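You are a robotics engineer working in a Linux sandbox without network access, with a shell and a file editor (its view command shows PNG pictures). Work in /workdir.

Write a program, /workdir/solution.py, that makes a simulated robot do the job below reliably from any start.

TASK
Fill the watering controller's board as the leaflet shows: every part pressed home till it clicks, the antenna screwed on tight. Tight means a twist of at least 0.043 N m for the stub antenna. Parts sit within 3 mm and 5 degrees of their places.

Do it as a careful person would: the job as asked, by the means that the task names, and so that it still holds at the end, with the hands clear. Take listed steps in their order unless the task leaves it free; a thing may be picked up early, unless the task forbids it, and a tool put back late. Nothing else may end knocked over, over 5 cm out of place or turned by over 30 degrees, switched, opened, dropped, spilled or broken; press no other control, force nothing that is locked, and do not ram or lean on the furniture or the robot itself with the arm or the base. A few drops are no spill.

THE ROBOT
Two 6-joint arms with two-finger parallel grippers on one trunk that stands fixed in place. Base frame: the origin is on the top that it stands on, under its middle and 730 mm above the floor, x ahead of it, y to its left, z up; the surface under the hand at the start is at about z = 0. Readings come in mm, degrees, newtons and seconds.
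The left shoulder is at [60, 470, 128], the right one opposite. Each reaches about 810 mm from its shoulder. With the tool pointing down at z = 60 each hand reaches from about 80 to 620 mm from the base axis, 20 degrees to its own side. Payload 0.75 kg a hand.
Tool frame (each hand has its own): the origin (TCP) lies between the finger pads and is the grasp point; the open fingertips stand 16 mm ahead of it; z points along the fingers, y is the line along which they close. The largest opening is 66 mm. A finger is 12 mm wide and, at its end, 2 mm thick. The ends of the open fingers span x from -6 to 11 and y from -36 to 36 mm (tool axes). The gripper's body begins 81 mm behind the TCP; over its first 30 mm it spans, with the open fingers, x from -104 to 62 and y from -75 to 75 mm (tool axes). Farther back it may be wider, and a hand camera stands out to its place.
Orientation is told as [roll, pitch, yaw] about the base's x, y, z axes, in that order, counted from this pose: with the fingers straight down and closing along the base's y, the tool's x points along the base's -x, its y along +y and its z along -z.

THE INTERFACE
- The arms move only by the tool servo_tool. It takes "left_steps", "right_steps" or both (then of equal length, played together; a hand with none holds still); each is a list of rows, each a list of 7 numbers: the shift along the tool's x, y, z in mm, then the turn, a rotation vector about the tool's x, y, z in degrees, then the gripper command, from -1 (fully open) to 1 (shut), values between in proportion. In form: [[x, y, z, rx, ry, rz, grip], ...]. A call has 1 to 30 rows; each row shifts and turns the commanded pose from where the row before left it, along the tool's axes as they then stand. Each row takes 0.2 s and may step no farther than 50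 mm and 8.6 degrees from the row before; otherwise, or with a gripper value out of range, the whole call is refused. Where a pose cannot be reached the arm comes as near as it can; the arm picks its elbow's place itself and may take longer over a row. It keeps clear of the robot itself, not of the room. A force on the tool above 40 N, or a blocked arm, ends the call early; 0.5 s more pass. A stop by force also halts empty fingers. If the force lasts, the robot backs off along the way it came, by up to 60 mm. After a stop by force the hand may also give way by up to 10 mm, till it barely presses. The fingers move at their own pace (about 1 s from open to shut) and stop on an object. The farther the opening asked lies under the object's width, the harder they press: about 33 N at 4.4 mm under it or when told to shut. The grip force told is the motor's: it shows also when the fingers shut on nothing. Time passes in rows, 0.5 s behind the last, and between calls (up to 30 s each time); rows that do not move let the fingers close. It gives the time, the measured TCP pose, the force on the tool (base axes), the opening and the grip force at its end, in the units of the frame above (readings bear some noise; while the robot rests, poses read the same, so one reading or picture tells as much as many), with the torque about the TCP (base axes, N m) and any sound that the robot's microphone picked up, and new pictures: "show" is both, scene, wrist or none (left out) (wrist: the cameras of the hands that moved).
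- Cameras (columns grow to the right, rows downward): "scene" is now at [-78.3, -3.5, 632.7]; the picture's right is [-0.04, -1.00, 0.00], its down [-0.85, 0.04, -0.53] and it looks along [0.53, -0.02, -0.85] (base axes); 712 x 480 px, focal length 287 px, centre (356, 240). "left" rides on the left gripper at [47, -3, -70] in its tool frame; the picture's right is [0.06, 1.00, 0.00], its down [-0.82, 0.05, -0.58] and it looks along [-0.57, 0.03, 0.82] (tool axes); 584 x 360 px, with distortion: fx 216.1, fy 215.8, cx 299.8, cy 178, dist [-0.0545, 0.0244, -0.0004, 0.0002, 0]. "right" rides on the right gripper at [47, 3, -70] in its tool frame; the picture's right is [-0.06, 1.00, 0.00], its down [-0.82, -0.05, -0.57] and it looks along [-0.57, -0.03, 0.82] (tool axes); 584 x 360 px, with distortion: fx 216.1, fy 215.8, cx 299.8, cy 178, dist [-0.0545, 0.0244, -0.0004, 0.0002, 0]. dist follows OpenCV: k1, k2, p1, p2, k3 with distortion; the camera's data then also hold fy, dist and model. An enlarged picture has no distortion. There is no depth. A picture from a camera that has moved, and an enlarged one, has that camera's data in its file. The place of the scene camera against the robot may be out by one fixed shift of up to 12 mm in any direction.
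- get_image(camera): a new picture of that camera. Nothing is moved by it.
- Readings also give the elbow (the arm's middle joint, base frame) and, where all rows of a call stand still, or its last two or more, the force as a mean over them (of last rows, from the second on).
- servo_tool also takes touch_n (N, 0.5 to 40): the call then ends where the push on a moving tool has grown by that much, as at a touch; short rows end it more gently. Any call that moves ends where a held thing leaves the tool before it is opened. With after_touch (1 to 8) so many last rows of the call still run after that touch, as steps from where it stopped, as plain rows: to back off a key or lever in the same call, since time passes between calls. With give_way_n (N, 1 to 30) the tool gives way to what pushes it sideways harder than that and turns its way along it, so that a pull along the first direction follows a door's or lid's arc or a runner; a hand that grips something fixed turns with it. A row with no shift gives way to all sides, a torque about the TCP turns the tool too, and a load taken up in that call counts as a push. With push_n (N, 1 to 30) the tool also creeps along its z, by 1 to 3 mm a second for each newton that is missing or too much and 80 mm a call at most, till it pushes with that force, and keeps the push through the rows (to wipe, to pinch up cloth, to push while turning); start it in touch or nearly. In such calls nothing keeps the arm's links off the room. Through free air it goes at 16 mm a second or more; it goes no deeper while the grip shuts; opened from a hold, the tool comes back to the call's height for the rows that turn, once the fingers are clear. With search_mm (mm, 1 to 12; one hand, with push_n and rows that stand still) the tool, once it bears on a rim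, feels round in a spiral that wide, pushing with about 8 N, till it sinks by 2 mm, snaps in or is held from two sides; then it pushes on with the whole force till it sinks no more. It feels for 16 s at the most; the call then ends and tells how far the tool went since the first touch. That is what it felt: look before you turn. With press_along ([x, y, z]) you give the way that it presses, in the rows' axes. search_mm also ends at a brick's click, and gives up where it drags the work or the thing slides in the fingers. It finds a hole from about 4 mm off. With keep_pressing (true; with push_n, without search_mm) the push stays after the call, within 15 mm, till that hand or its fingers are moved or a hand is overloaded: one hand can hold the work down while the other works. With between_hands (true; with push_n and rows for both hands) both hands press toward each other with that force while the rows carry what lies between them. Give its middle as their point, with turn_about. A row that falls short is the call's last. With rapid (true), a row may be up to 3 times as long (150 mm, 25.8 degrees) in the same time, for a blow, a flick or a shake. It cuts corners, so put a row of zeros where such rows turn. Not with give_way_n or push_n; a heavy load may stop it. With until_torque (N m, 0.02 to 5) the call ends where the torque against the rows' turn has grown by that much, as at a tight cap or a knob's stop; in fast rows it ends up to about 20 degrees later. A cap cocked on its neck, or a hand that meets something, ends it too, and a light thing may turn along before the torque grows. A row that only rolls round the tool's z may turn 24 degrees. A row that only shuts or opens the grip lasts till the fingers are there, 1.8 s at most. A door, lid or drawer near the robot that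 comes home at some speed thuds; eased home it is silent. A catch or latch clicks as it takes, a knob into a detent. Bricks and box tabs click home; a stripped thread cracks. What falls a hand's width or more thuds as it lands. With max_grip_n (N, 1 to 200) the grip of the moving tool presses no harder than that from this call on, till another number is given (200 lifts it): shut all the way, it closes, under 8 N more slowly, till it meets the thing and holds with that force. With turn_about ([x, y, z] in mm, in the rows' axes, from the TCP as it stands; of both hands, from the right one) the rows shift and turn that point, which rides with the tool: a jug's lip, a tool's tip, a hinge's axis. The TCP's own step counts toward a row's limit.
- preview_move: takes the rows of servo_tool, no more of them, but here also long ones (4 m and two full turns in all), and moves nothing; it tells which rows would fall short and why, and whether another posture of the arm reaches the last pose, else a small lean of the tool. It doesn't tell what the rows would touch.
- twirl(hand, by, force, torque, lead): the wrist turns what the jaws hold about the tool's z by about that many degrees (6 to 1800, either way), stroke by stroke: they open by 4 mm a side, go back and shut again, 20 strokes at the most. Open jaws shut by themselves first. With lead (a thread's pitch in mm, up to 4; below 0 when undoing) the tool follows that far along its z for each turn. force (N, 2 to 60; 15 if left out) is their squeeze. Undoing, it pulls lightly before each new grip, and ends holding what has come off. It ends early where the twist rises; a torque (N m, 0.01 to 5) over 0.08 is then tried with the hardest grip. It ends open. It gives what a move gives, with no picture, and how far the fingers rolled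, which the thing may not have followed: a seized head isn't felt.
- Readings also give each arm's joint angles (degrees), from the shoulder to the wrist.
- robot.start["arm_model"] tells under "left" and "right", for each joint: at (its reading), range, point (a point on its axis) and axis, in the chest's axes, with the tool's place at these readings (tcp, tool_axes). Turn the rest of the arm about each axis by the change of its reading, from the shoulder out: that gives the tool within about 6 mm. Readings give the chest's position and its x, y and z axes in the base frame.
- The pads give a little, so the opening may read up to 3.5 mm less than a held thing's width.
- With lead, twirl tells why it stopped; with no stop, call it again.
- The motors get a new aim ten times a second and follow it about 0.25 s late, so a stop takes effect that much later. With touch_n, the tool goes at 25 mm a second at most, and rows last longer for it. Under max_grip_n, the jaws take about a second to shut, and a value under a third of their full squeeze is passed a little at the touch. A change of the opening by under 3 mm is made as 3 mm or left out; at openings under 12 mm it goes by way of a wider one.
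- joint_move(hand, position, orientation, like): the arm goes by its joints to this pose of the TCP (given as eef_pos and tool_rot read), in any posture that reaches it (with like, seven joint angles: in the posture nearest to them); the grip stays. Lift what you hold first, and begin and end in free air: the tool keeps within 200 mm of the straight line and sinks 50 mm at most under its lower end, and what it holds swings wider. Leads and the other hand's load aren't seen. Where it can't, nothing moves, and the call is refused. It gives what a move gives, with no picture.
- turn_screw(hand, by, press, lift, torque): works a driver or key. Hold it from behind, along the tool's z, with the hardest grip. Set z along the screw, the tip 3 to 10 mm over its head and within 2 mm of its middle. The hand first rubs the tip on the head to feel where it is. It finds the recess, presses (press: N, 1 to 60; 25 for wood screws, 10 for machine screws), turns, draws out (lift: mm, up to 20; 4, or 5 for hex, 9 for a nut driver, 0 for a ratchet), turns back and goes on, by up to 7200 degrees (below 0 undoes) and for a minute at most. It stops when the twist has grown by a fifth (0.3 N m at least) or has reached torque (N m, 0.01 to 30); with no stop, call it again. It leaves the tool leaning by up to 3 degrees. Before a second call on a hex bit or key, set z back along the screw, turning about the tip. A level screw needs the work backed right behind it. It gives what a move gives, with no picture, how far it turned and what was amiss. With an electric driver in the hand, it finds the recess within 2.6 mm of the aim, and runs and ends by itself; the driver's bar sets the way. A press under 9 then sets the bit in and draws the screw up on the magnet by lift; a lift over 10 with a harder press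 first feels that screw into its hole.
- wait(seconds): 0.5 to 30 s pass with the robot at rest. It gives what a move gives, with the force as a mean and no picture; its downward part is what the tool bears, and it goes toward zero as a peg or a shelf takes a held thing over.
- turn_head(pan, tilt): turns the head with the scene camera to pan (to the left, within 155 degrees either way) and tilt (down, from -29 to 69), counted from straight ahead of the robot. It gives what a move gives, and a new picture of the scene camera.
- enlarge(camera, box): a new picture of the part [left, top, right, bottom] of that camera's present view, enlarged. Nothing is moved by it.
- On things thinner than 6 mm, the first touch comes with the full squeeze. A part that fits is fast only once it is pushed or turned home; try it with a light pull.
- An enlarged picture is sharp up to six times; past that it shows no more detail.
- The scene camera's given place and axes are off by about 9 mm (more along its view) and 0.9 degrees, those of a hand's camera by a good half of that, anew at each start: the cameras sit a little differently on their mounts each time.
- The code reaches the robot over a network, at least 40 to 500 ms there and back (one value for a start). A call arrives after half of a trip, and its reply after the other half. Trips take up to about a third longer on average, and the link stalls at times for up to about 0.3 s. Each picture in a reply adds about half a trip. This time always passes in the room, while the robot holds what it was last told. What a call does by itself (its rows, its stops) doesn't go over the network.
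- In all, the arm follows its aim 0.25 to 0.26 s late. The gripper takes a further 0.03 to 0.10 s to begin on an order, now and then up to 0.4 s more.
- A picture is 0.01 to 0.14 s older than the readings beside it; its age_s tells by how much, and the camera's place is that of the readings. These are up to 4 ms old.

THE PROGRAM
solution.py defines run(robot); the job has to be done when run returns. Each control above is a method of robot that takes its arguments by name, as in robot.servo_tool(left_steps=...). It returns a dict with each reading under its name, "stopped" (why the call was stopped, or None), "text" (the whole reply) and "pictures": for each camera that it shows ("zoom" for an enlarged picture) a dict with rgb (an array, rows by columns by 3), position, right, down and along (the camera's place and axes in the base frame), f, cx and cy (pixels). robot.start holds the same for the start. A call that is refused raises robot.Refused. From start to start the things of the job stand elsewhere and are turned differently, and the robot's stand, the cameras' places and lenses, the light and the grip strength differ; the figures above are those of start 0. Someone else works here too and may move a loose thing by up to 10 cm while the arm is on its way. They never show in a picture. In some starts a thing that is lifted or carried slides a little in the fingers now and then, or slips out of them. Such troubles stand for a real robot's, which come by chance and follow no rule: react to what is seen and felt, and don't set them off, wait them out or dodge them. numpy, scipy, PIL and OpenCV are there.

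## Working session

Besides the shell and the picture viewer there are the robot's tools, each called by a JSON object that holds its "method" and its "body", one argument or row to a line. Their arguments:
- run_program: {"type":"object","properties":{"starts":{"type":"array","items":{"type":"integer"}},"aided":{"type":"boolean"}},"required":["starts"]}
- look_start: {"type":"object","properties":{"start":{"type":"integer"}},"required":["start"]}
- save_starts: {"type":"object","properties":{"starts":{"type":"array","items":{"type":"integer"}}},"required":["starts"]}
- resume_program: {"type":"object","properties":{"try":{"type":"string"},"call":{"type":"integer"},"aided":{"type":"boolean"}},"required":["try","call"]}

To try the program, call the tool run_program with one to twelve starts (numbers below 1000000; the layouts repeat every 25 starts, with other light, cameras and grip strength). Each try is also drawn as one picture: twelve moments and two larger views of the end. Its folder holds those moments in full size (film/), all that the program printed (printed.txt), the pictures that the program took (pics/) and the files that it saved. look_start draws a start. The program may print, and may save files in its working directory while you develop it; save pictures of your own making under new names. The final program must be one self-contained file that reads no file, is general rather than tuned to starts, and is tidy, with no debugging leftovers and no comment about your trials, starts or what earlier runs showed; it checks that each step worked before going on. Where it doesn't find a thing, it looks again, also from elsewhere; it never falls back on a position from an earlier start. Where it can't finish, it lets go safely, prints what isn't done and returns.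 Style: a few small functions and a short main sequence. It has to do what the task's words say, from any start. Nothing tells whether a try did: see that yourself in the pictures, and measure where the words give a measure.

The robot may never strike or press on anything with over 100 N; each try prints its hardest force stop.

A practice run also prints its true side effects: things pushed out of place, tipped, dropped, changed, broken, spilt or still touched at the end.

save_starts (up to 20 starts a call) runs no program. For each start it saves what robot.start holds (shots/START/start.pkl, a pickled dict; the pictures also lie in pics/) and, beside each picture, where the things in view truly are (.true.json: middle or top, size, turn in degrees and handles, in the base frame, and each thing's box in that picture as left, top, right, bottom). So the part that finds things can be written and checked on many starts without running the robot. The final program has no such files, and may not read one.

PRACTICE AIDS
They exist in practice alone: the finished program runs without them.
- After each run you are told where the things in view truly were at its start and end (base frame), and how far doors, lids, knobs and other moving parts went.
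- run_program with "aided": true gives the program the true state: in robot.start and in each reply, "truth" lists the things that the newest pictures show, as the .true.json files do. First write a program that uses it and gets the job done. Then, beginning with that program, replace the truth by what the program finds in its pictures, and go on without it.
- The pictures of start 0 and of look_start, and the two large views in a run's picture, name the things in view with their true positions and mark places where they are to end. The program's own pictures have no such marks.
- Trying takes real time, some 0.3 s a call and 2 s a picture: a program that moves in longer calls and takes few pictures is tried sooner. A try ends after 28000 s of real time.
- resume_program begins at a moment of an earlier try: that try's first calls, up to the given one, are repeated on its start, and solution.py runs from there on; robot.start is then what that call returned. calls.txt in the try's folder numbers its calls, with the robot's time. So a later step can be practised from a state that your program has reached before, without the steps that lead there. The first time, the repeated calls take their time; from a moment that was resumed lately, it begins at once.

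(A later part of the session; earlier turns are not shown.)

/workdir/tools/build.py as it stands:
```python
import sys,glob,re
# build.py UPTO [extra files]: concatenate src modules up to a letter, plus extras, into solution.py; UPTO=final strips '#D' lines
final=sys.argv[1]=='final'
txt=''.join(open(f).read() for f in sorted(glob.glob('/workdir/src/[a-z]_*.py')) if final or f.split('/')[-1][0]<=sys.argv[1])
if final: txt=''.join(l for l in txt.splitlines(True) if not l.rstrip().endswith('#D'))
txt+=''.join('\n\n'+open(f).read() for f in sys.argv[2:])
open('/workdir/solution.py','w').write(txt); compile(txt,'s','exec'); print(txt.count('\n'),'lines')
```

```bash
cd /workdir && cat src/j_*.py src/k_*.py; cat exp/debug.py exp/goon.py
```

```text
# ---------------------------------------------------------------- making sure of a part

def go(bench, arm, T):
    """Bring a hand to a pose, the other arm being out of the way."""
    bench.park(keep=arm)
    if (apart(arm.tool, T) < (25, 15)).all():
        return arm.glide(T)
    arm.local = np.eye(4)
    if not np.isfinite(arm.joints(T)).all():
        raise Trouble('the place is out of reach')
    arm.travel(arm.joints(T), bench.terrain(arm.part))


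def visit(bench, point, eyes=()):
    """Bring a hand's camera over a point, on another side than those eyes; tells the arm."""
    terrain, options = bench.terrain(), []
    for arm, turn, lean in itertools.product(bench.arms, range(0, 360, 30), (0, 20, -20, 40, -40)):
        R = rot([0, 0, turn]) @ rot([0, lean, 0]) @ DOWN
        T = pose(point - R[:, 2] * 75, R)
        alike = max([unit((T @ arm.mount)[:3, 3] - point) @ unit(eye - point) for eye in eyes], default=0)
        options.append((arm.strain(T) + hand_cost(terrain, T, 50) + arm.parked + 10 * alike, arm, T))
    cost, arm, T = min(options, key=lambda option: option[0])
    if not np.isfinite(cost):
        raise Trouble('the place cannot be looked at')
    go(bench, arm, T)
    return arm


def find(bench, name):
    """A part of this kind, sought from the head and then, place by place, with a hand's camera."""
    places, eyes = [] if bench.lying(name) else bench.survey(name), []
    for point in places:
        if not bench.lying(name) and len(eyes) < 10 and not any(part.covers(point, 10) for part in bench.known):
            with contextlib.suppress(Trouble):
                arm = visit(bench, point)
                eyes.append(arm.camera)
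                bench.gather([arm.look(point, 300)], arm.camera, [point], any_poses, 0.6)
    if not bench.lying(name):
        bench.mistaken.clear()
        raise Trouble(f'no {name} is to be seen')
    return min(bench.lying(name), key=lambda part: (part.failures, not part.lifted, -part.middle[1]))


def twin(kind, T, like):
    """Of the poses in which a part looks as it does at T, the one most like another."""
    twins = [squared(T)] if kind.round else [T @ pose(turn=rot([0, 0, turn])) for turn in kind.turns]
    return min(twins, key=lambda P: apart(P, like)[1])


def sight(bench, arm, part):
    """Fit the part in the hand's picture, and tell whether that can be trusted."""
    kind, camera = part.kind, arm.camera
    view = arm.look(part.middle, 500).around(apply(inv(camera), part.middle), 90)
    ground = apply(part.pose, kind.corners)[:, 2].min()
    beside = moved(bench.fixtures, inv(camera))
    seen = Fit(np.eye(4), merit=-np.inf)
    for poses in ([shifted(part.pose, -ground * UP)] + lying_poses(kind), any_poses(kind)):
        if seen.score < 0.65:
            again = search(view, camera, kind, part.middle, ground, poses, 14, arm.own_fingers(), beside, 6)
            seen = max(seen, again, key=lambda f: f.merit)
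    found = Part(part.name, twin(kind, camera @ seen.pose, part.pose))
    agrees = norm(found.middle - part.middle) < 8 and (kind.round or apart(found.pose, part.pose)[1] < 20)
    drop = drop_to_rest(found, -UP, bench.terrain(parts=False))
    note('sight', part.name, seen.score, seen.merit, 'moved', found.middle - part.middle, apart(found.pose, part.pose)[1], 'tilt', tilt_of(found.pose), 'drop', drop, pic=(view, kind.solids, seen.pose))  #D
    if seen.score > 0.45:
        correction = pose(-UP * drop * (abs(drop) < 4))
        part.pose, arm.local = correction @ found.pose, correction @ arm.local
    return seen.score > (0.48 if agrees else 0.65)


def locate(bench, arm, part):
    """Make sure of the part's pose, from other sides if need be. One that isn't there is forgotten."""
    eyes, supposed = [], Part(part.name, part.pose)
    while not sight(bench, arm, part):
        eyes.append(arm.camera[:3, 3])
        if len(eyes) == 3:
            bench.forget(part)
            bench.mistaken.append(supposed)
            raise Trouble(f'the {part.name} is not where it was seen')
        arm = visit(bench, part.middle, eyes)


def approach(bench, part, goals):
    """Bring a hand up to the part, till the look from there bears the planned move out."""
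    planner, looked = Planner(bench.arms, bench.terrain(part), part, goals), None
    for looks in range(6):
        move = planner.first_move(lambda *way: -2 * looks ** 3 if way == looked else 3 * part.tried.count(way), looks > 1)
        if move is None:
            if looked:
                return None
            arm, looked = visit(bench, part.middle), 'from above'
        else:
            arm, ready = move.arm, part.pose @ move.grip.pose @ pose(-STANDOFF * UP)
            if looked and not arm.parked and (apart(arm.tool, ready) < (12, 12)).all():
                return move
            go(bench, arm, ready)
            looked = arm, move.grip
            part.tried.append(looked)
        locate(bench, arm, part)
    raise Trouble(f'no steady view of the {part.name}')


# ---------------------------------------------------------------- taking and leaving a part

def look_ahead(arm):
    return arm.look(apply(arm.tool, (0, 0, 35)), 420)


def see_held(arm, view):
    """Follow the part between the fingers. It may slide; a turn is believed only if it fits far better."""
    kind, hiding, across = arm.part.kind, arm.own_fingers(), arm.mount[1, :3]
    seen = fit(view, kind.bulk, inv(arm.mount) @ arm.held, 14, doubt(3, 0.4, across, 1, 1), hiding)
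    if seen.score < 0.66:
        patch = Patch(view, apply(inv(arm.mount) @ arm.held, kind.middle), kind.radius + 12)
        patch.hide(hiding)
        tries = [(seen.score + 0.14, seen)]
        for turn in (0, -7, 7, -14, 14, -22, 22, -32, 32, -42, 42):
            guess = inv(arm.mount) @ pose(TIP, rot([0, turn, 0])) @ pose(-TIP) @ arm.held
            again = fit(view, kind.bulk, patch.best_place(kind.solids, guess)[1], 14, doubt(3, 1.5, across, 1, 1), hiding)
            tries.append((again.score - 0.003 * abs(turn), again))
        seen = max(tries, key=lambda t: t[0])[1]
    note('held', seen.score, offset(arm.mount @ seen.pose, arm.held), 'gap', arm.reading('finger_gap'), pic=(view, kind.bulk, seen.pose, hiding))  #D
    if seen.score > 0.4:
        found = arm.mount @ seen.pose
        arm.held = pose(found[:3, 3], turn_onto(arm.held[:3, 2], found[:3, 2]) @ arm.held[:3, :3]) if kind.round else found


def check_room(bench, arm, target):
    """Make sure that the hand, as it now holds the part, can still bring it to this pose."""
    if min(headroom(bench.terrain(arm.part), target @ inv(arm.held), arm.reading('finger_gap'))) < -3:
        raise Trouble(f'the {arm.part.name} has turned in the fingers')


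def take(arm, part, grip):
    """Grip the part and lift it."""
    T = shifted(part.pose @ grip.pose, 0.4 * UP)
    arm.set_gap(grip.width + SLACK)
    arm.glide(T @ pose(-13 * UP))
    for _ in range(3):
        arm.glide(T, 5)
        if norm(arm.miss(T)) < 1.5 and abs(arm.miss(T)[2]) < 0.9:
            break
    note('at part', arm.miss(T))  #D
    if norm(arm.miss(T)) > 3.5:
        raise Trouble(f'something is in the way to the {part.name}')
    held = inv(arm.tool) @ part.pose
    arm.set_gap(0)
    note('gripped', arm.reading('finger_gap'), grip.width, arm.miss(T))  #D
    if abs(arm.reading('finger_gap') + 1.3 - grip.width) > 2.2:
        raise Trouble(f'the fingers did not close well on the {part.name}')
    held[1, 3] = inv(grip.pose)[1, 3]
    arm.part, arm.held, part.lifted = part, held, True
    arm.glide(shifted(arm.tool, STANDOFF * UP), 13)
    see_held(arm, look_ahead(arm))


def open_fingers(arm):
    arm.part = None
    with contextlib.suppress(Trouble):
        arm.relax()
    arm.set_gap(min(arm.reading('finger_gap') + SLACK + 1.3, 66))


def let_go(arm):
    """Open the fingers a little and draw the hand back."""
    open_fingers(arm)
    arm.glide(arm.tool @ pose(-STANDOFF * UP), 13)


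def put_down(bench, arm, target):
    """Set the held part down on the bench."""
    go(bench, arm, shifted(target, 30 * UP) @ inv(arm.held))
    see_held(arm, look_ahead(arm))
    check_room(bench, arm, target)
    for height in (17, 8, -0.5):
        arm.glide(shifted(target, height * UP) @ inv(arm.held), 5)
        if offset(arm.tool @ arm.held, target)[2] > height + 4.5:
            raise Trouble(f'something lies where the {arm.part.name} was to go')
    note('put', offset(arm.tool @ arm.held, target), arm.reading('force'))  #D
    arm.part.pose = target
    let_go(arm)


def put_aside(bench, arm):
    """Set the held part down wherever the hand can do so with the least risk."""
    terrain = bench.terrain(arm.part)

    def cost(place):
        T = place[0] @ inv(arm.held)
        return place[1] + max(arm.strain(T), arm.strain(shifted(T, STANDOFF * UP)), arm.strain(T @ pose(-STANDOFF * UP))) \
            + hand_cost(terrain, T, arm.reading('finger_gap'))

    place = min(resting_places(terrain, arm.part), key=cost)
    if not np.isfinite(cost(place)):
        raise Trouble(f'there is no room to put the {arm.part.name} down')
    put_down(bench, arm, place[0])


def make_room(bench, part):
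    """Move the part's nearest neighbour out of the way."""
    others = [other for other in bench.loose if other is not part and other.name != 'antenna']
    other = min(others, key=lambda other: norm(other.middle - part.middle) + 30 * other.failures, default=None)
    if other and norm(other.middle - part.middle) < 90:
        other.failures += 1
        move = approach(bench, other, [place for place, risk in resting_places(bench.terrain(), other) if risk < 1.5])
        if move:
            take(move.arm, other, move.grip)
            put_down(bench, move.arm, move.target)


# ---------------------------------------------------------------- seating a part

TIGHT = 0.043  # N m
# Where to try a socket, one place after the other, against where it was seen.
PECKS = [(0, 0), (0, 0), (0, 1), (0, -1), (1, 0), (-1, 0)]


def see_seat(bench, arm):
    """Fit the held part and the board in one picture and correct the arm by it; tells whether that worked."""
    view = look_ahead(arm)
    see_held(arm, view)
    hiding = arm.own_fingers() + moved(arm.part.kind.solids, inv(arm.mount) @ arm.held)
    guess = inv(arm.camera) @ bench.board
    seen = fit(view, BOARD + bench.fitted, guess, 14, doubt(3, 1), hiding)
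    if seen.score < 0.6:
        seen = max(seen, search_board(view, guess, hiding, 15, bench.fitted), key=lambda f: f.score)
    note('seat', seen.score, seen.marks, offset(arm.camera @ seen.pose, bench.board), pic=(view, BOARD + bench.fitted, seen.pose, hiding))  #D
    if seen.score < 0.5 or apart(arm.camera @ seen.pose, bench.board)[0] > 9:
        return False
    arm.local = bench.board @ inv(arm.camera @ seen.pose) @ arm.local
    return True


def misfit(bench, arm, seat):
    """Where the held part's foot is, against where it will be once it is home."""
    return apply(inv(bench.board @ seat) @ arm.tool @ arm.held, (0, 0, 0))


def over(bench, arm, seat, at):
    """The hand's pose that has the held part at this offset from its seat."""
    return bench.board @ seat @ pose(at) @ inv(arm.held)


def line_up(bench, arm, seat):
    """Bring the held part close over its socket, by sight."""
    for _ in range(3):
        go(bench, arm, over(bench, arm, seat, (0, 0, 32)))
        if see_seat(bench, arm):
            check_room(bench, arm, bench.board @ seat)
            arm.glide(over(bench, arm, seat, (0, 0, arm.part.kind.depth + 9)), 8)
            if see_seat(bench, arm):
                return
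        bench.see_board()
    raise Trouble('the seat is not clear to see')


def wiggle(arm, force):
    """Press down while a sideways force goes round, so that the plug slides off its socket's bevel."""
    down = -(2 * force + 1) * UP
    arm.push(down, *[down + force * rot([0, 0, turn])[0] for turn in range(0, 720, 60)], down)


def enter(bench, arm, seat):
    """Lower the held part into its socket; where it stays on the rim, lift it and try close by."""
    depth = arm.part.kind.depth
    for peck in PECKS:
        for height in (depth + 6, depth + 3.5, depth - 5):
            arm.glide(over(bench, arm, seat, (*peck, height)), 3)
            note('  step', misfit(bench, arm, seat))  #D
        for force in (2, 3.5):
            if misfit(bench, arm, seat)[2] > depth - 4 and norm(misfit(bench, arm, seat)[:2]) < 2.8:
                wiggle(arm, force)
                note('  wiggled', misfit(bench, arm, seat), arm.reading('force'))  #D
        note('peck', peck, offset(inv(bench.board @ seat) @ arm.tool @ arm.held, np.eye(4)), arm.reading('force'))  #D
        if misfit(bench, arm, seat)[2] <= depth - 4 or arm.rig.latched:
            return
        arm.relax()
        arm.glide(over(bench, arm, seat, (*peck, depth + 9)), 5)
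        if not see_seat(bench, arm):
            break
    raise Trouble(f'the {arm.part.name} does not go into its socket')


def press_home(bench, arm, seat):
    """Push straight down, harder step by step, till the part clicks."""
    for force in range(10, 35, 4):
        if arm.rig.latched or arm.reading('force')[2] > 33 or norm(misfit(bench, arm, seat)[:2]) > 3.5:
            break
        with contextlib.suppress(Trouble):
            arm.push(-force * UP)
        note('push', force, misfit(bench, arm, seat), arm.reading('force'))  #D
    if not arm.rig.latched:
        raise Trouble(f'the {arm.part.name} did not click')
    note('home', offset(inv(bench.board @ seat) @ arm.tool @ arm.held, np.eye(4)))  #D


def feels_tight(arm):
    """Turn on by small steps, till the twist at the wrist is twice running well over what is asked for."""
    twists = []
    for _ in range(8):
        arm.roll(3.5, 4)
        twists.append(np.dot(arm.reading('ft_torque'), -arm.tool[:3, 2]))
        note('twist', twists[-1], arm.reading('finger_gap'), arm.tool[:3, 3])  #D
        if len(twists) > 1 and min(twists[-2:]) > 2 * TIGHT:
            return True
    return False


def stroke(arm):
    """Turn the hand back, grip, and turn on as far as the wrist goes; tells whether the antenna came tight."""
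    arm.roll(arm.room_to_roll(-1), 22)
    arm.set_gap(0)
    try:
        arm.roll(arm.room_to_roll(1) - 25, 11, until_torque=1.6 * TIGHT)
    except Trouble:
        note('stop', arm.tool[:3, 3], arm.side * arm.q[5], arm.reading('finger_gap'), arm.reading('force'))  #D
        arm.relax()
        return feels_tight(arm)
    return False


def screw_on(bench, arm, seat):
    """Set the antenna on its thread, and turn it stroke by stroke till it is tight."""
    arm.push(-6 * UP)
    note('down', misfit(bench, arm, seat), arm.reading('force'))  #D
    for _ in range(12):
        with contextlib.suppress(Trouble):
            if stroke(arm):
                return
        note('stroke', misfit(bench, arm, seat), arm.reading('finger_gap'), arm.reading('force'))  #D
        open_fingers(arm)
    raise Failure('the antenna does not come tight')


def free_hands(bench):
    """Put down what is held, or note where it fell, and draw the hands back."""
    for arm in [arm for arm in bench.arms if arm.part or not arm.parked]:
        with contextlib.suppress(Trouble):
            arm.relax()
        if arm.part and arm.reading('finger_gap') > 0.5:
            arm.glide(shifted(arm.tool, 25 * UP), 8)
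            bench.survey()
            put_aside(bench, arm)
            continue
        if arm.part:
            bench.fell_at = arm.tool[:3, 3]
            bench.forget(arm.part)
        with contextlib.suppress(Trouble):
            let_go(arm)


def advance(bench, part, place):
    """Take the part and seat it at that place, or put it down for a better grip."""
    kind = part.kind
    move = approach(bench, part, [bench.board @ pose((*place, kind.sits), rot([0, 0, turn])) for turn in kind.turns])
    if move is None:
        if all(other.failures for other in bench.lying(part.name)):
            make_room(bench, part)
        raise Trouble(f'there is no way to take the {part.name}')
    arm, seat = move.arm, inv(bench.board) @ move.target
    take(arm, part, move.grip)
    if not move.final:
        return put_down(bench, arm, move.target)
    arm.rig.sounds.clear()
    line_up(bench, arm, seat)
    enter(bench, arm, seat)
    (screw_on if part.name == 'antenna' else press_home)(bench, arm, seat)
    bench.loose.remove(part)
    bench.seated.append(Part(part.name, seat))
    let_go(arm)


def fill(bench, name, place):
    """Get a part of this kind seated at that place of the board, over a few mishaps."""
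    before, mishaps, upset = len(bench.seated), 0, False
    for _ in range(20):
        part = None
        try:
            if upset:
                free_hands(bench)
            upset = False
            if len(bench.seated) == before:
                part = find(bench, name)
                note('=====', name, place, part.middle)  #D
                advance(bench, part, place)
            if len(bench.seated) > before:
                return
        except Trouble as trouble:
            note('TROUBLE', trouble)  #D
            mishaps, upset = mishaps + 1, True
            if part:
                part.failures += 1
            if mishaps == 8:
                raise
    raise Trouble(f'the {name} could not be seated')


def run(robot):
    bench = Bench(Rig(robot))
    jobs = [(name, place) for name, kind in KINDS.items() for place in kind.seats]
    try:
        bench.set_up()
        while jobs:
            fill(bench, *jobs[0])
            jobs.pop(0)
    except (Trouble, Failure) as trouble:
        print(f'Stopped, as {trouble}. Not fitted: {", ".join(name for name, _ in jobs)}.')
        with contextlib.suppress(Trouble):
            free_hands(bench)
    with contextlib.suppress(Trouble):
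        bench.park()
import pickle, time, traceback
np.set_printoptions(precision=1, suppress=True, linewidth=250)
STATE=dict(rig=None,n=0,calls=0,t0=time.time())
def tilt_of(T): return float(np.degrees(np.arccos(np.clip(T[2,2],-1,1))))
def txt(r): return ' | '.join(l for l in r['text'].split('\n') if not l.startswith(('left_','right_','left joints','right joints','left elbow','right elbow','chest','head','time','stops so','truth')))[:500]
def _fmt(a):
    if isinstance(a,(float,np.floating)): return f'{a:.2f}'
    if isinstance(a,(list,tuple)) and len(a) and not isinstance(a[0],str): return str(np.array(a,float))
    return str(a)
def note(*a,pic=None):
    rig=STATE['rig']; tag=''
    if pic is not None:
        STATE['n']+=1; tag=f" #{STATE['n']}"; v=pic[0]; im=np.ascontiguousarray(v.picture['rgb'].copy())
        pickle.dump(dict(pic=dict(v.picture,rgb=cv2.imencode('.png',im)[1]),grey=v.grey,pose=pic[2],tag=a[0],name=STATE.get('name'),cams={h:(x.camera,x.mount,x.reading('finger_gap')) for h,x in STATE.get('arms',{}).items() if not x.parked}),open(f"v{STATE['n']:03d}.pkl",'wb'))
        e=find_edges(v,pic[1],pic[2],list(pic[3]) if len(pic)>3 else [],3,5)
        if e is not None:
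            for p,t in zip(e.pixels,match_edges(v,e,pic[2],.8)[1]): cv2.circle(im,(int(p[0]*16),int(p[1]*16)),12,(0,255,255) if t>.5 else (255,0,0),-1,cv2.LINE_AA,4)
        cv2.putText(im,tag,(3,18),0,.6,(255,255,0),2); cv2.imwrite(f"v{STATE['n']:03d}.jpg",im[...,::-1])
    if a[0]=='=====': STATE['name']=a[1]
    with open('log.txt','a') as f: f.write(f"{STATE['calls']} {rig.readings['time'] if rig else 0:.0f}s "+' '.join(map(_fmt,a))+tag+'\n')
    if a[0]=='TROUBLE' or a[0]=='=====' and not STATE.get('dumped'):
        b=STATE['bench']; STATE['dumped']=1
        pickle.dump(dict(board=b.board,mat=b.mat,holder=b.holder and b.holder.pose,loose=[(p.name,p.pose) for p in b.loose],seated=[(p.name,p.pose) for p in b.seated],arms=[(x.base,x.zero,x.local,x.mount) for x in b.arms]),open(f"bench_{STATE['calls']}.pkl",'wb'))
    if a[0]=='TROUBLE': STATE.setdefault('troubles',[]).append(f"{STATE['calls']}:{STATE.get('name','')[:5]}:{str(a[1])[:60]}")
_call=Rig.call
def _spy(self,name,**k):
    STATE['rig']=self; r=_call(self,name,**k); STATE['calls']+=1
    t=txt(r) if name in('servo_tool','joint_move') else ''
    if r['stopped'] or 'heard' in t or 'short' in t: note('  reply',name,t)
    return r
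Rig.call=_spy
_binit=Bench.__init__
def _bi(self,rig): _binit(self,rig); STATE['arms']={a.hand:a for a in self.arms}; STATE['bench']=self
Bench.__init__=_bi
_follow=Arm.follow
def _fl(self,path):
    q0,a0=self.q,self.aim; _follow(self,path)
    if self.aim is not None: STATE.setdefault('servo',[]).append((STATE['calls'],self.side,q0,a0,np.array(path),self.aim,self.trail.copy(),self.q,self.part is not None))
Arm.follow=_fl
_run=run
def run(robot):
    try: _run(robot)
    except Exception: note('CRASH',traceback.format_exc()); print(traceback.format_exc()[-600:])
    pickle.dump(STATE.get('servo'),open('servo.pkl','wb'))
    print('seated',len(STATE['bench'].seated),'real',round(time.time()-STATE['t0']),STATE.get('troubles',[])[:8])
_fill=fill
def fill(bench,name,place):
    try: _fill(bench,name,place)
    except Trouble as t:
        note('GAVE UP',name,t); STATE['gave']=STATE.get('gave',0)+1; print('gave up',name)
        if STATE['gave']>2: raise
        free_hands(bench)
```

```bash
cd /workdir && python tools/build.py z exp/debug.py exp/goon.py && python -m pyflakes solution.py 2>&1 | head; python -c "import solution" && echo ok
```

```text
1933 lines
python3.13: No module named pyflakes
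ok
```

{"method": "run_program", "body": {
  "starts": [52,53,55,58,62,63]
}}

```text
start 52: the program ran to its end; ended at 1032 s after 630 calls; force stops 0; side effects: none; picture: runs/020_start52/film.png
truly, at the start (base frame, mm): carrier board middle [328.0, 35.0, 26.0], turned -90.0 degrees; valve relay middle [336.0, 244.0, 23.0], turned -31.0 degrees; terminal block middle [492.0, 27.0, 17.0], turned -118.0 degrees; valve relay middle [164.0, 362.0, 12.0], turned -152.0 degrees; terminal block middle [448.0, -15.0, 17.0], turned 88.0 degrees; valve relay middle [241.0, 319.0, 23.0], turned -8.0 degrees; terminal block middle [380.0, -170.0, 17.0], turned -1.0 degrees; valve relay middle [432.0, 227.0, 23.0], turned -87.0 degrees; terminal block middle [491.0, 217.0, 17.0], turned -73.0 degrees; power module middle [472.0, -122.0, 23.0], turned -165.0 degrees; wireless board middle [263.0, -287.0, 20.0], turned -165.0 degrees; main controller middle [179.0, 118.0, 10.0], turned -37.0 degrees; timer board middle [276.0, 422.0, 20.0], turned -5.0 degrees; soil sensor board middle [233.0, 258.0, 21.0], turned -116.0 degrees; display module middle [173.0, -157.0, 8.0], turned -151.0 degrees; alarm buzzer middle [164.0, -65.0, 10.0], turned -64.0 degrees
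truly, at the end (base frame, mm): carrier board middle [328.0, 34.0, 26.0], turned -90.0 degrees; valve relay middle [354.0, 58.0, 36.0], turned -90.0 degrees; terminal block middle [400.0, 146.0, 34.0], turned 90.0 degrees; valve relay middle [354.0, 146.0, 36.0], turned -90.0 degrees; terminal block middle [400.0, 102.0, 34.0], turned 90.0 degrees; valve relay middle [354.0, 102.0, 36.0], turned -90.0 degrees; terminal block middle [400.0, 58.0, 34.0], turned 90.0 degrees; valve relay middle [354.0, 14.0, 36.0], turned -90.0 degrees; terminal block middle [400.0, 14.0, 34.0], turned 90.0 degrees; power module middle [354.0, -30.0, 35.0], turned -90.0 degrees; wireless board middle [352.0, -74.0, 33.0], turned -90.0 degrees; main controller middle [282.0, 143.0, 33.0], turned -90.0 degrees; timer board middle [278.0, 95.0, 33.0], turned -90.0 degrees; soil sensor board middle [278.0, 52.0, 33.0], turned -90.0 degrees; display module middle [278.0, -1.0, 32.0], turned -90.0 degrees; alarm buzzer middle [301.0, -69.0, 34.0], turned -90.0 degrees
seated 19 real 1901 ['63:termi:the terminal block has turned in the fingers', '438:clock:the clock board does not go into its socket']

start 53: the program ran to its end; ended at 1113 s after 620 calls; force stops 0; side effects: none; picture: runs/020_start53/film.png
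truly, at the start (base frame, mm): carrier board middle [279.0, -15.0, 26.0], turned -90.0 degrees; valve relay middle [303.0, 177.0, 23.0], turned -95.0 degrees; terminal block middle [447.0, 16.0, 17.0], turned 136.0 degrees; valve relay middle [174.0, 241.0, 23.0], turned -27.0 degrees; terminal block middle [460.0, -21.0, 17.0], turned 136.0 degrees; valve relay middle [265.0, 300.0, 23.0], turned 32.0 degrees; terminal block middle [391.0, 195.0, 17.0], turned -9.0 degrees; valve relay middle [446.0, 150.0, 23.0], turned 20.0 degrees; terminal block middle [469.0, -97.0, 17.0], turned 35.0 degrees; power module middle [320.0, -220.0, 23.0], turned 38.0 degrees; wireless board middle [115.0, -219.0, 9.0], turned -136.0 degrees; main controller middle [118.0, 63.0, 9.0], turned 12.0 degrees; timer board middle [137.0, 326.0, 9.0], turned -13.0 degrees; soil sensor board middle [262.0, 373.0, 21.0], turned 60.0 degrees; display module middle [110.0, -299.0, 8.0], turned 20.0 degrees; alarm buzzer middle [269.0, -347.0, 21.0], turned -18.0 degrees
truly, at the end (base frame, mm): carrier board middle [277.0, -19.0, 26.0], turned -92.0 degrees; valve relay middle [303.0, 4.0, 36.0], turned -92.0 degrees; terminal block middle [351.0, 47.0, 34.0], turned 88.0 degrees; valve relay middle [305.0, 48.0, 36.0], turned -92.0 degrees; terminal block middle [349.0, 3.0, 34.0], turned 88.0 degrees; valve relay middle [306.0, 92.0, 36.0], turned -92.0 degrees; terminal block middle [352.0, 91.0, 34.0], turned 89.0 degrees; valve relay middle [302.0, -40.0, 36.0], turned -92.0 degrees; terminal block middle [348.0, -41.0, 34.0], turned 88.0 degrees; power module middle [301.0, -84.0, 35.0], turned -92.0 degrees; wireless board middle [298.0, -128.0, 33.0], turned -92.0 degrees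; main controller middle [234.0, 90.0, 33.0], turned -92.0 degrees; timer board middle [228.0, 42.0, 33.0], turned -92.0 degrees; soil sensor board middle [227.0, 0.0, 33.0], turned -92.0 degrees; display module middle [226.0, -53.0, 32.0], turned -92.0 degrees; alarm buzzer middle [247.0, -122.0, 34.0], turned -91.0 degrees
seated 19 real 1967 ['449:displ:stopped in row 18 (right hand): the held thing left the tool', '473:displ:the fingers did not close well on the display']

start 55: the program ran to its end; ended at 1105 s after 664 calls; force stops 0; side effects: none; picture: runs/020_start55/film.png
truly, at the start (base frame, mm): carrier board middle [328.0, -65.0, 26.0], turned -90.0 degrees; valve relay middle [409.0, 116.0, 23.0], turned -50.0 degrees; terminal block middle [497.0, 36.0, 17.0], turned -178.0 degrees; valve relay middle [324.0, 189.0, 23.0], turned -97.0 degrees; terminal block middle [488.0, -4.0, 17.0], turned -135.0 degrees; valve relay middle [271.0, 138.0, 23.0], turned -82.0 degrees; terminal block middle [519.0, -174.0, 17.0], turned -171.0 degrees; valve relay middle [475.0, 127.0, 23.0], turned 153.0 degrees; terminal block middle [449.0, -131.0, 17.0], turned 99.0 degrees; power module middle [368.0, -277.0, 23.0], turned -28.0 degrees; wireless board middle [358.0, -347.0, 20.0], turned -159.0 degrees; main controller middle [156.0, 15.0, 9.0], turned -97.0 degrees; timer board middle [210.0, 190.0, 15.0], turned 54.0 degrees; soil sensor board middle [343.0, 353.0, 10.0], turned -73.0 degrees; display module middle [167.0, -327.0, 8.0], turned -8.0 degrees; alarm buzzer middle [189.0, -271.0, 9.0], turned -27.0 degrees
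truly, at the end (base frame, mm): carrier board middle [326.0, -69.0, 26.0], turned -92.0 degrees; valve relay middle [351.0, -90.0, 36.0], turned -92.0 degrees; terminal block middle [402.0, 41.0, 34.0], turned 88.0 degrees; valve relay middle [356.0, 42.0, 36.0], turned -92.0 degrees; terminal block middle [400.0, -3.0, 34.0], turned 88.0 degrees; valve relay middle [354.0, -2.0, 36.0], turned -92.0 degrees; terminal block middle [397.0, -91.0, 34.0], turned 88.0 degrees; valve relay middle [353.0, -46.0, 36.0], turned -92.0 degrees; terminal block middle [399.0, -47.0, 34.0], turned 88.0 degrees; power module middle [350.0, -134.0, 35.0], turned -92.0 degrees; wireless board middle [347.0, -177.0, 33.0], turned -92.0 degrees; main controller middle [284.0, 41.0, 33.0], turned -92.0 degrees; timer board middle [278.0, -7.0, 33.0], turned -92.0 degrees; soil sensor board middle [277.0, -50.0, 33.0], turned -91.0 degrees; display module middle [275.0, -103.0, 32.0], turned -92.0 degrees; alarm buzzer middle [296.0, -172.0, 34.0], turned -92.0 degrees
seated 19 real 2101 ['410:soil :the soil board is not where it was seen']

start 58: the program ran to its end; ended at 1930 s after 1005 calls; force stops 0; side effects: none; picture: runs/020_start58/film.png
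truly, at the start (base frame, mm): carrier board middle [278.0, -15.0, 26.0], turned -90.0 degrees; valve relay middle [393.0, 167.0, 23.0], turned 104.0 degrees; terminal block middle [407.0, -81.0, 17.0], turned 173.0 degrees; valve relay middle [155.0, 222.0, 18.0], turned 105.0 degrees; terminal block middle [466.0, -178.0, 17.0], turned 4.0 degrees; valve relay middle [295.0, 215.0, 23.0], turned -52.0 degrees; terminal block middle [401.0, 111.0, 17.0], turned 64.0 degrees; valve relay middle [456.0, 200.0, 23.0], turned 156.0 degrees; terminal block middle [436.0, -136.0, 17.0], turned -46.0 degrees; power module middle [284.0, -210.0, 23.0], turned -88.0 degrees; wireless board middle [301.0, -305.0, 20.0], turned 117.0 degrees; main controller middle [127.0, 96.0, 10.0], turned -70.0 degrees; timer board middle [299.0, 351.0, 20.0], turned 81.0 degrees; soil sensor board middle [122.0, 270.0, 10.0], turned 95.0 degrees; display module middle [135.0, 37.0, 9.0], turned 32.0 degrees; alarm buzzer middle [107.0, -178.0, 10.0], turned -16.0 degrees
truly, at the end (base frame, mm): carrier board middle [274.0, -51.0, 26.0], turned -91.0 degrees; valve relay middle [301.0, -28.0, 36.0], turned -92.0 degrees; terminal block middle [348.0, 15.0, 34.0], turned 89.0 degrees; valve relay middle [299.0, -72.0, 36.0], turned -91.0 degrees; terminal block middle [345.0, -73.0, 34.0], turned 89.0 degrees; valve relay middle [303.0, 60.0, 36.0], turned -91.0 degrees; terminal block middle [349.0, 59.0, 34.0], turned 89.0 degrees; valve relay middle [302.0, 16.0, 36.0], turned -92.0 degrees; terminal block middle [347.0, -29.0, 34.0], turned 89.0 degrees; power module middle [298.0, -116.0, 35.0], turned -91.0 degrees; wireless board middle [295.0, -160.0, 33.0], turned -92.0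 degrees; main controller middle [231.0, 58.0, 33.0], turned -92.0 degrees; timer board middle [225.0, 10.0, 33.0], turned -91.0 degrees; soil sensor board middle [224.0, -33.0, 33.0], turned -92.0 degrees; display module middle [223.0, -86.0, 32.0], turned -92.0 degrees; alarm buzzer middle [244.0, -155.0, 34.0], turned -92.0 degrees
gave up fuse
seated 18 real 3348 ['202:termi:the terminal block does not go into its socket', '302:termi:the terminal block does not go into its socket', '377:fuse:the fuse is not where it was seen', '400:fuse:the fuse is not where it was seen', '422:fuse:the fuse is not where it was seen', '455:fuse:no fuse is to be seen', '475:fuse:the fuse is not where it was seen', '494:fuse:the fuse is not where it was seen']

start 62: the program ran to its end; ended at 1304 s after 698 calls; force stops 0; side effects: none; picture: runs/020_start62/film.png
truly, at the start (base frame, mm): carrier board middle [318.0, -16.0, 26.0], turned -91.0 degrees; valve relay middle [346.0, 175.0, 23.0], turned -96.0 degrees; terminal block middle [395.0, -209.0, 17.0], turned 119.0 degrees; valve relay middle [321.0, 265.0, 23.0], turned 178.0 degrees; terminal block middle [510.0, -97.0, 17.0], turned 77.0 degrees; valve relay middle [306.0, 330.0, 23.0], turned 14.0 degrees; terminal block middle [476.0, -226.0, 17.0], turned -159.0 degrees; valve relay middle [420.0, 206.0, 23.0], turned -165.0 degrees; terminal block middle [477.0, 195.0, 17.0], turned -122.0 degrees; power module middle [489.0, -162.0, 23.0], turned -172.0 degrees; wireless board middle [156.0, -178.0, 9.0], turned -64.0 degrees; main controller middle [261.0, 179.0, 20.0], turned -90.0 degrees; timer board middle [186.0, 274.0, 10.0], turned -2.0 degrees; soil sensor board middle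 [240.0, 355.0, 21.0], turned -114.0 degrees; display module middle [240.0, -265.0, 19.0], turned -99.0 degrees; alarm buzzer middle [213.0, -348.0, 21.0], turned 108.0 degrees
truly, at the end (base frame, mm): carrier board middle [323.0, -21.0, 26.0], turned -90.0 degrees; valve relay middle [349.0, -42.0, 36.0], turned -90.0 degrees; terminal block middle [395.0, 46.0, 34.0], turned 89.0 degrees; valve relay middle [349.0, 46.0, 36.0], turned -90.0 degrees; terminal block middle [121.0, -6.0, 6.0], turned -149.0 degrees; valve relay middle [349.0, 90.0, 36.0], turned -90.0 degrees; terminal block middle [395.0, 2.0, 34.0], turned 90.0 degrees; valve relay middle [349.0, 2.0, 36.0], turned -90.0 degrees; terminal block middle [395.0, 90.0, 34.0], turned 90.0 degrees; power module middle [348.0, -86.0, 35.0], turned -90.0 degrees; wireless board middle [346.0, -130.0, 33.0], turned -90.0 degrees; main controller middle [277.0, 87.0, 33.0], turned -90.0 degrees; timer board middle [273.0, 39.0, 33.0], turned -90.0 degrees; soil sensor board middle [273.0, -4.0, 33.0], turned -90.0 degrees; display module middle [273.0, -57.0, 32.0], turned -90.0 degrees; alarm buzzer middle [295.0, -125.0, 34.0], turned -90.0 degrees
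gave up terminal block
Stopped, as the antenna does not come tight. Not fitted: antenna.
seated 17 real 2181 ['109:termi:the arm fell short', '183:termi:the arm fell short', '190:termi:the arm fell short', '197:termi:the arm fell short', '204:termi:the arm fell short', '211:termi:the arm fell short', '218:termi:the arm fell short', '225:termi:the arm fell short']

start 63: the program ran to its end; ended at 991 s after 549 calls; force stops 0; side effects: none; picture: runs/020_start63/film.png
truly, at the start (base frame, mm): carrier board middle [328.0, -65.0, 26.0], turned -90.0 degrees; valve relay middle [490.0, 128.0, 23.0], turned -51.0 degrees; terminal block middle [391.0, -240.0, 17.0], turned 107.0 degrees; valve relay middle [169.0, 156.0, 12.0], turned 35.0 degrees; terminal block middle [453.0, -46.0, 17.0], turned 174.0 degrees; valve relay middle [175.0, 300.0, 12.0], turned -36.0 degrees; terminal block middle [429.0, -256.0, 17.0], turned 11.0 degrees; valve relay middle [495.0, -144.0, 23.0], turned 58.0 degrees; terminal block middle [451.0, -200.0, 17.0], turned 84.0 degrees; power module middle [508.0, -254.0, 23.0], turned 21.0 degrees; wireless board middle [169.0, -134.0, 9.0], turned -32.0 degrees; main controller middle [159.0, 64.0, 9.0], turned -179.0 degrees; timer board middle [301.0, 241.0, 20.0], turned -58.0 degrees; soil sensor board middle [304.0, 310.0, 21.0], turned 134.0 degrees; display module middle [176.0, -268.0, 8.0], turned -109.0 degrees; alarm buzzer middle [291.0, -340.0, 21.0], turned 128.0 degrees
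truly, at the end (base frame, mm): carrier board middle [328.0, -65.0, 26.0], turned -90.0 degrees; valve relay middle [354.0, 3.0, 36.0], turned -90.0 degrees; terminal block middle [400.0, -42.0, 34.0], turned 90.0 degrees; valve relay middle [169.0, 156.0, 12.0], turned 35.0 degrees; terminal block middle [400.0, 46.0, 34.0], turned 90.0 degrees; valve relay middle [354.0, 47.0, 36.0], turned -91.0 degrees; terminal block middle [399.0, -86.0, 34.0], turned 90.0 degrees; valve relay middle [354.0, -41.0, 36.0], turned -90.0 degrees; terminal block middle [400.0, 2.0, 34.0], turned 89.0 degrees; power module middle [353.0, -129.0, 35.0], turned -90.0 degrees; wireless board middle [351.0, -173.0, 33.0], turned -90.0 degrees; main controller middle [282.0, 43.0, 33.0], turned -90.0 degrees; timer board middle [278.0, -5.0, 33.0], turned -91.0 degrees; soil sensor board middle [278.0, -48.0, 33.0], turned -90.0 degrees; display module middle [277.0, -101.0, 32.0], turned -91.0 degrees; alarm buzzer middle [300.0, -169.0, 34.0], turned -90.0 degrees
gave up relay
seated 18 real 1790 ['265:relay:the arm fell short', '272:relay:the arm fell short', '279:relay:the arm fell short', '286:relay:the arm fell short', '293:relay:the arm fell short', '300:relay:the arm fell short', '307:relay:the arm fell short', '314:relay:the arm fell short']
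```

View /workdir/runs/020_start52/film.png

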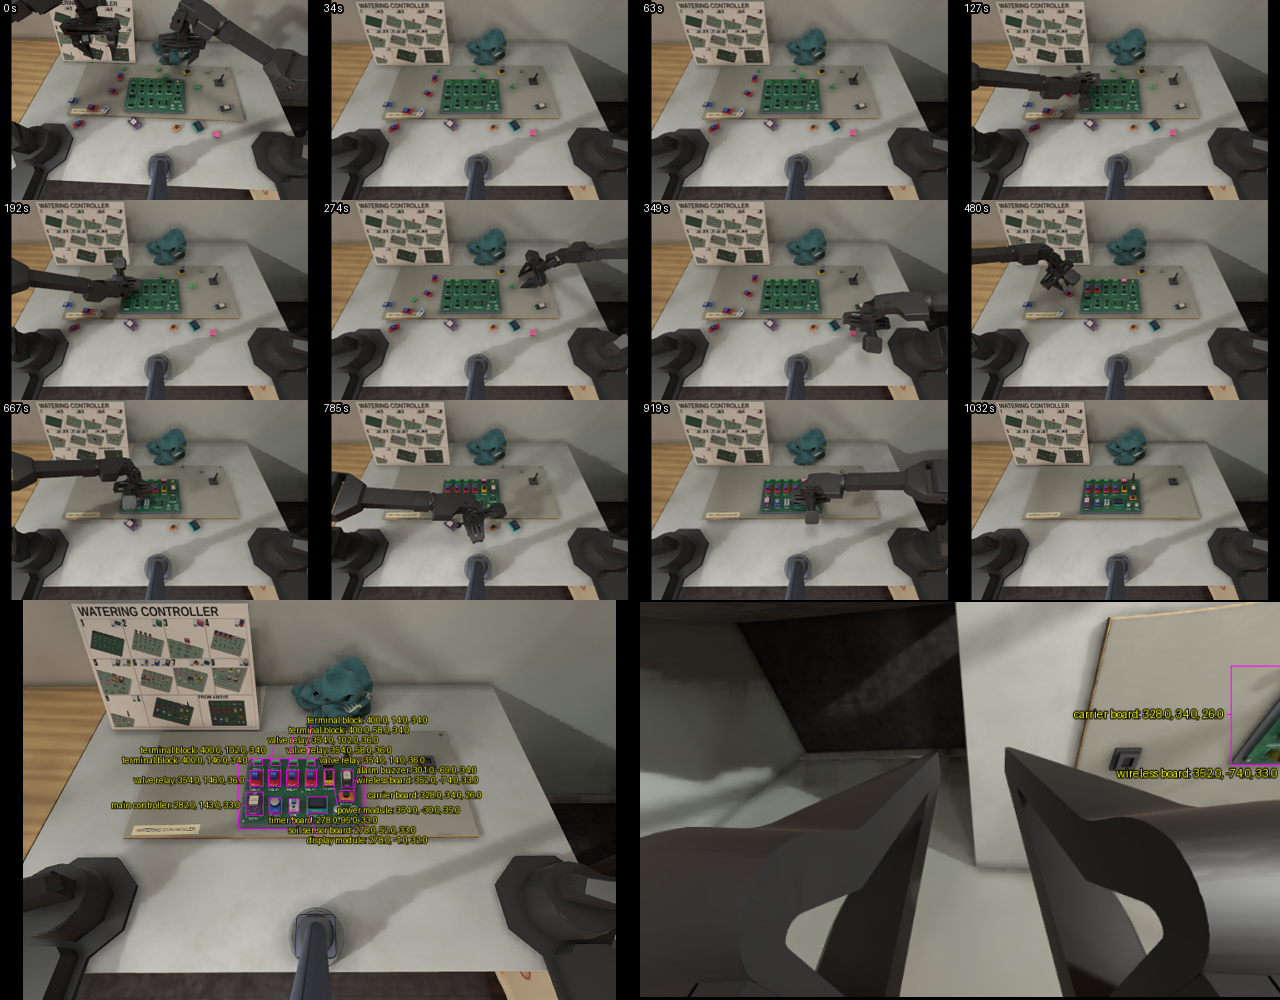

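```bash
cd /workdir; for s in 52 53 55 58 62 63; do echo "== $s"; awk '/===== antenna/{f=1} f' runs/020_start$s/log.txt | grep -E "twist|stop|stroke|down|TROUBLE|peck|heard" | cut -c1-170 | head -40; done; cat runs/020_start52/printed.txt | tail -5
```

```text
== 52
602 968s peck [0. 0.] [-0.1 -0.   2.1 -0.   0.1  0. ] [3.  2.4 4.9]
603 969s down [-0.2 -0.   2.1] [ 3.5  3.6 12.6]
606 978s stroke [-0.1 -0.4 -1.7] 11.60 [7.2 6.  9.7]
611 992s stroke [-0.  -1.1 -1.8] 11.60 [ -9.1 -10.5  -0.3]
616 1006s stroke [-0.7 -1.5 -1.9] 11.60 [-8.2 -9.   0.3]
621 1019s   reply servo_tool stopped in row 19 (right hand): the torque grew by the amount asked; the commanded pose is now the measured one
621 1019s stop [394.9 -65.9  65. ] 34.15 11.60 [0.6 0.6 0.2]
623 1021s twist 0.09 11.60 [394.9 -66.   65. ]
624 1022s twist 0.21 11.60 [394.9 -66.   65. ]
== 53
592 1073s peck [0. 0.] [-0.3 -0.7  1.7 -0.   0.3 -0.1] [1.4 1.9 7.9]
593 1074s down [-0.3 -0.7  1.7] [ 4.   4.6 10.5]
596 1080s   reply servo_tool stopped in row 8 (right hand): the torque grew by the amount asked; the commanded pose is now the measured one
596 1080s stop [ 359.6 -129.    66.7] -93.48 1.90 [-3.4 -2.4 -1.1]
598 1082s twist -0.03 1.90 [ 359.8 -129.1   66.9]
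599 1083s twist 0.06 1.90 [ 360.1 -129.2   66.9]
600 1084s twist 0.02 1.90 [ 360.3 -129.5   67.1]
601 1085s twist 0.11 1.90 [ 360.4 -129.7   67.1]
602 1086s twist 0.01 1.60 [ 360.4 -129.7   67.2]
603 1087s twist 0.06 1.60 [ 360.7 -129.7   67.2]
604 1088s twist 0.02 1.60 [ 360.5 -129.8   67.2]
605 1089s twist 0.00 1.60 [ 360.4 -129.8   67.3]
605 1089s stroke [  3.5 -13.3   1. ] 1.60 [ 0.6  0.7 -8.4]
610 1097s   reply servo_tool stopped in row 8 (right hand): the torque grew by the amount asked; the commanded pose is now the measured one
610 1097s stop [ 358.1 -129.4   72.7] -88.69 3.40 [-1.4 -2.1  0.3]
612 1099s twist 0.08 3.40 [ 358.  -129.7   72.8]
613 1100s twist 0.09 3.10 [ 358.  -129.9   72.9]
614 1101s twist 0.09 3.10 [ 357.7 -130.3   72.9]
== 55
590 987s peck [0. 0.] [-0.4 -0.   2.3  0.2  0.1  0. ] [-2.5 -1.   5. ]
591 988s down [-0.4 -0.   2.3] [-5.9 -4.6  7.6]
594 993s   reply servo_tool stopped in row 8 (right hand): the torque grew by the amount asked; the commanded pose is now the measured one
594 993s stop [ 428.8 -176.9   67. ] -95.28 1.80 [1.6 1.7 0.9]
596 994s twist 0.08 1.80 [ 428.3 -177.5   67.3]
597 995s twist 0.06 1.80 [ 428.6 -177.6   67.3]
598 996s twist 0.06 1.80 [ 428.7 -177.7   67.4]
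599 997s twist 0.04 1.80 [ 428.  -178.    67.4]
600 998s twist 0.05 1.80 [ 428.7 -177.8   67.6]
601 999s twist 0.06 1.80 [ 428.9 -177.6   67.6]
602 1000s twist 0.02 1.80 [ 428.9 -177.6   67.7]
603 1000s twist 0.03 1.80 [ 428.5 -177.7   67.7]
603 1000s stroke [-13.2  -3.    1.5] 1.80 [ -4.4  -4.9 -10.4]
608 1008s   reply servo_tool stopped in row 7 (right hand): the torque grew by the amount asked; the commanded pose is now the measured one
608 1008s stop [ 427.1 -176.9   72.3] -98.54 2.70 [6.5 5.6 3. ]
610 1010s twist 0.04 2.70 [ 426.7 -177.2   72.5]
611 1010s twist 0.02 2.70 [ 426.3 -177.9   72.2]
612 1011s twist 0.04 2.70 [ 426.3 -178.1   72.3]
613 1012s twist 0.00 2.60 [ 427.2 -177.5   72.6]
614 1013s twist 0.03 2.60 [ 426.6 -177.9   72.5]
615 1014s twist 0.03 2.60 [ 426.1 -178.3   72.6]
616 1015s twist 0.00 2.60 [ 427.5 -177.6   72.6]
617 1016s twist 0.04 2.60 [ 427.2 -177.7   72.6]
617 1016s stroke [-13.3  -1.7   6.5] 2.60 [ 2.6  0.2 -9. ]
622 1023s   reply servo_tool stopped in row 10 (right hand): the torque grew by the amount asked; the commanded pose is now the measured one
622 1023s stop [ 426.  -177.7   76.2] -78.23 3.50 [ 3.6  3.2 -0.1]
624 1025s twist 0.04 3.50 [ 425.5 -178.1   76.2]
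625 1026s twist 0.06 3.50 [ 425.2 -178.2   76.3]
626 1027s twist 0.05 3.40 [ 424.7 -178.3   76.4]
627 1028s twist 0.06 3.40 [ 424.6 -178.3   76.4]
628 1028s twist 0.01 3.40 [ 424.6 -178.1   76.4]
629 1029s twist 0.07 3.40 [ 424.7 -177.9   76.4]
630 1030s twist 0.04 3.40 [ 424.2 -178.    76.4]
631 1031s twist 0.02 3.40 [ 424.9 -177.4   76.1]
631 1031s stroke [-13.    0.5  10. ] 3.40 [ 3.4  3.9 -8.5]
636 1044s stroke [-5.2  5.8 14.6] 7.50 [-1.   3.3 -2. ]
641 1060s stroke [-5.8  5.9 17.6] 7.50 [-2.2 -2.5 -2. ]
646 1076s stroke [-7.   6.2 19.7] 7.50 [-3.3 -2.  -3.6]
651 1089s   reply servo_tool stopped in row 21 (right hand): the torque grew by the amount asked; the commanded pose is now the measured one
651 1089s stop [ 418.2 -171.2   89. ] 41.47 7.70 [4.8 3.9 3. ]
== 58
958 1826s peck [0. 0.] [ 0.2 -0.4  2.4 -0.1  0.2  0.3] [-1.3 -2.3  3.7]
959 1828s down [ 0.1 -0.4  2.3] [-2.8 -3.   5.8]
962 1838s stroke [ 0.  -0.4  0.2] 11.40 [0.6 1.1 3.5]
967 1856s stroke [-1.3 -0.4  2.1] 11.40 [-3.3 -3.   0.1]
972 1865s   reply servo_tool stopped in row 6 (right hand): the torque grew by the amount asked; the commanded pose is now the measured one
972 1865s stop [ 350.6 -152.4   72.7] -111.20 3.50 [0.9 1.1 0.2]
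974 1867s twist 0.05 3.50 [ 351.1 -152.8   72.8]
975 1868s twist 0.02 3.30 [ 350.5 -153.3   72.8]
976 1868s twist -0.01 3.30 [ 351.8 -153.    72.8]
977 1869s twist -0.03 3.30 [ 351.3 -153.6   72.9]
978 1870s twist 0.11 3.30 [ 351.4 -153.7   72.9]
979 1871s twist 0.03 3.30 [ 352.2 -153.4   72.9]
980 1872s twist 0.07 3.30 [ 351.9 -153.7   72.9]
981 1873s twist -0.01 3.30 [ 351.3 -154.3   72.9]
981 1873s stroke [ 4.2 -8.7  6. ] 3.30 [ -1.3  -3.2 -10.8]
986 1888s stroke [-5.4  0.8  8.1] 2.60 [-3.1  4.4 -3.3]
991 1905s stroke [ 1.6 -8.   9.7] 11.40 [-0.2 -5.6 -1.5]
996 1917s   reply servo_tool stopped in row 14 (right hand): the torque grew by the amount asked; the commanded pose is now the measured one
996 1917s stop [ 346.8 -150.5   79.4] -23.34 7.50 [-0.7  0.8  0.7]
998 1919s twist 0.22 7.50 [ 346.9 -150.3   79.4]
999 1920s twist 0.17 7.50 [ 346.7 -150.4   79.5]
== 62
621 1096s peck [0. 0.] [-0.6  0.4  2.   0.4  0.4 -0.4] [3.5 2.7 8.9]
622 1098s down [-0.6  0.5  1.8] [-5.2 -5.1  7.5]
625 1103s   reply servo_tool stopped in row 6 (right hand): the torque grew by the amount asked; the commanded pose is now the measured one
625 1103s stop [ 409.7 -128.4   67.9] -107.60 1.50 [3.7 3.9 2.1]
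627 1105s twist 0.03 1.50 [ 409.6 -129.1   68.6]
628 1106s twist 0.03 1.50 [ 409.8 -129.3   68.8]
629 1107s twist 0.01 1.50 [ 410.7 -128.9   68.9]
630 1108s twist 0.02 1.30 [ 411.  -129.1   69. ]
631 1109s twist 0.01 1.30 [ 411.2 -129.3   68.9]
632 1110s twist -0.00 1.30 [ 411.  -129.7   68.9]
633 1111s twist -0.01 1.30 [ 411.1 -129.8   69.1]
634 1112s twist 0.02 1.30 [ 411.2 -129.9   69.1]
634 1112s stroke [-12.9  -6.2   1.8] 1.30 [-2.5 -4.3 -9.7]
639 1127s stroke [-0.2  4.1  5. ] 2.70 [-6.9 -0.4 -3.5]
644 1144s stroke [ 3.3  1.5 11.8] 11.60 [ 5.   5.5 -2. ]
649 1160s stroke [ 6.7 -0.1 18. ] 7.40 [8.  9.5 0.1]
654 1177s stroke [ 9.2 -2.  24.4] 7.40 [10.  10.6 -0.7]
659 1190s stroke [11.5 -3.7 29.5] 7.40 [5.4 5.8 0. ]
664 1207s stroke [14.6 -5.9 37.1] 0.00 [ 4.7  4.9 -0.9]
669 1224s stroke [16.6 -7.5 43.6] 0.00 [ 2.5  1.6 -1.9]
674 1240s stroke [19.2 -9.  50.6] 0.00 [ 3.5  4.1 -0.5]
679 1256s stroke [ 20.9 -10.6  56.7] 0.00 [ 6.6  6.2 -1.1]
684 1272s stroke [ 23.3 -11.6  64.1] 0.00 [ 1.7  2.2 -0.8]
689 1289s stroke [ 25.8 -13.3  70.7] 0.00 [5.7 7.5 0.8]
== 63
532 968s peck [0. 0.] [-0.4 -0.2  2.   0.1 -0.1 -0.1] [-6.1 -6.3  2.6]
533 969s down [-0.4 -0.2  1.9] [ 2.7  3.3 13.2]
536 974s   reply servo_tool stopped in row 7 (right hand): the torque grew by the amount asked; the commanded pose is now the measured one
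536 974s stop [ 419.2 -174.5   67.4] -99.68 1.80 [2.9 2.2 3.5]
538 976s twist 0.06 1.80 [ 419.2 -174.6   67.6]
539 977s twist 0.10 1.80 [ 419.3 -174.8   67.6]
540 978s twist 0.08 1.80 [ 419.4 -174.8   67.5]
541 979s twist 0.07 1.80 [ 419.5 -174.9   67.6]
542 980s twist 0.09 1.80 [ 419.5 -175.    67.5]
543 981s twist 0.13 1.80 [ 419.2 -175.    67.9]
seated 19 real 1901 ['63:termi:the terminal block has turned in the fingers', '438:clock:the clock board does not go into its socket']
```

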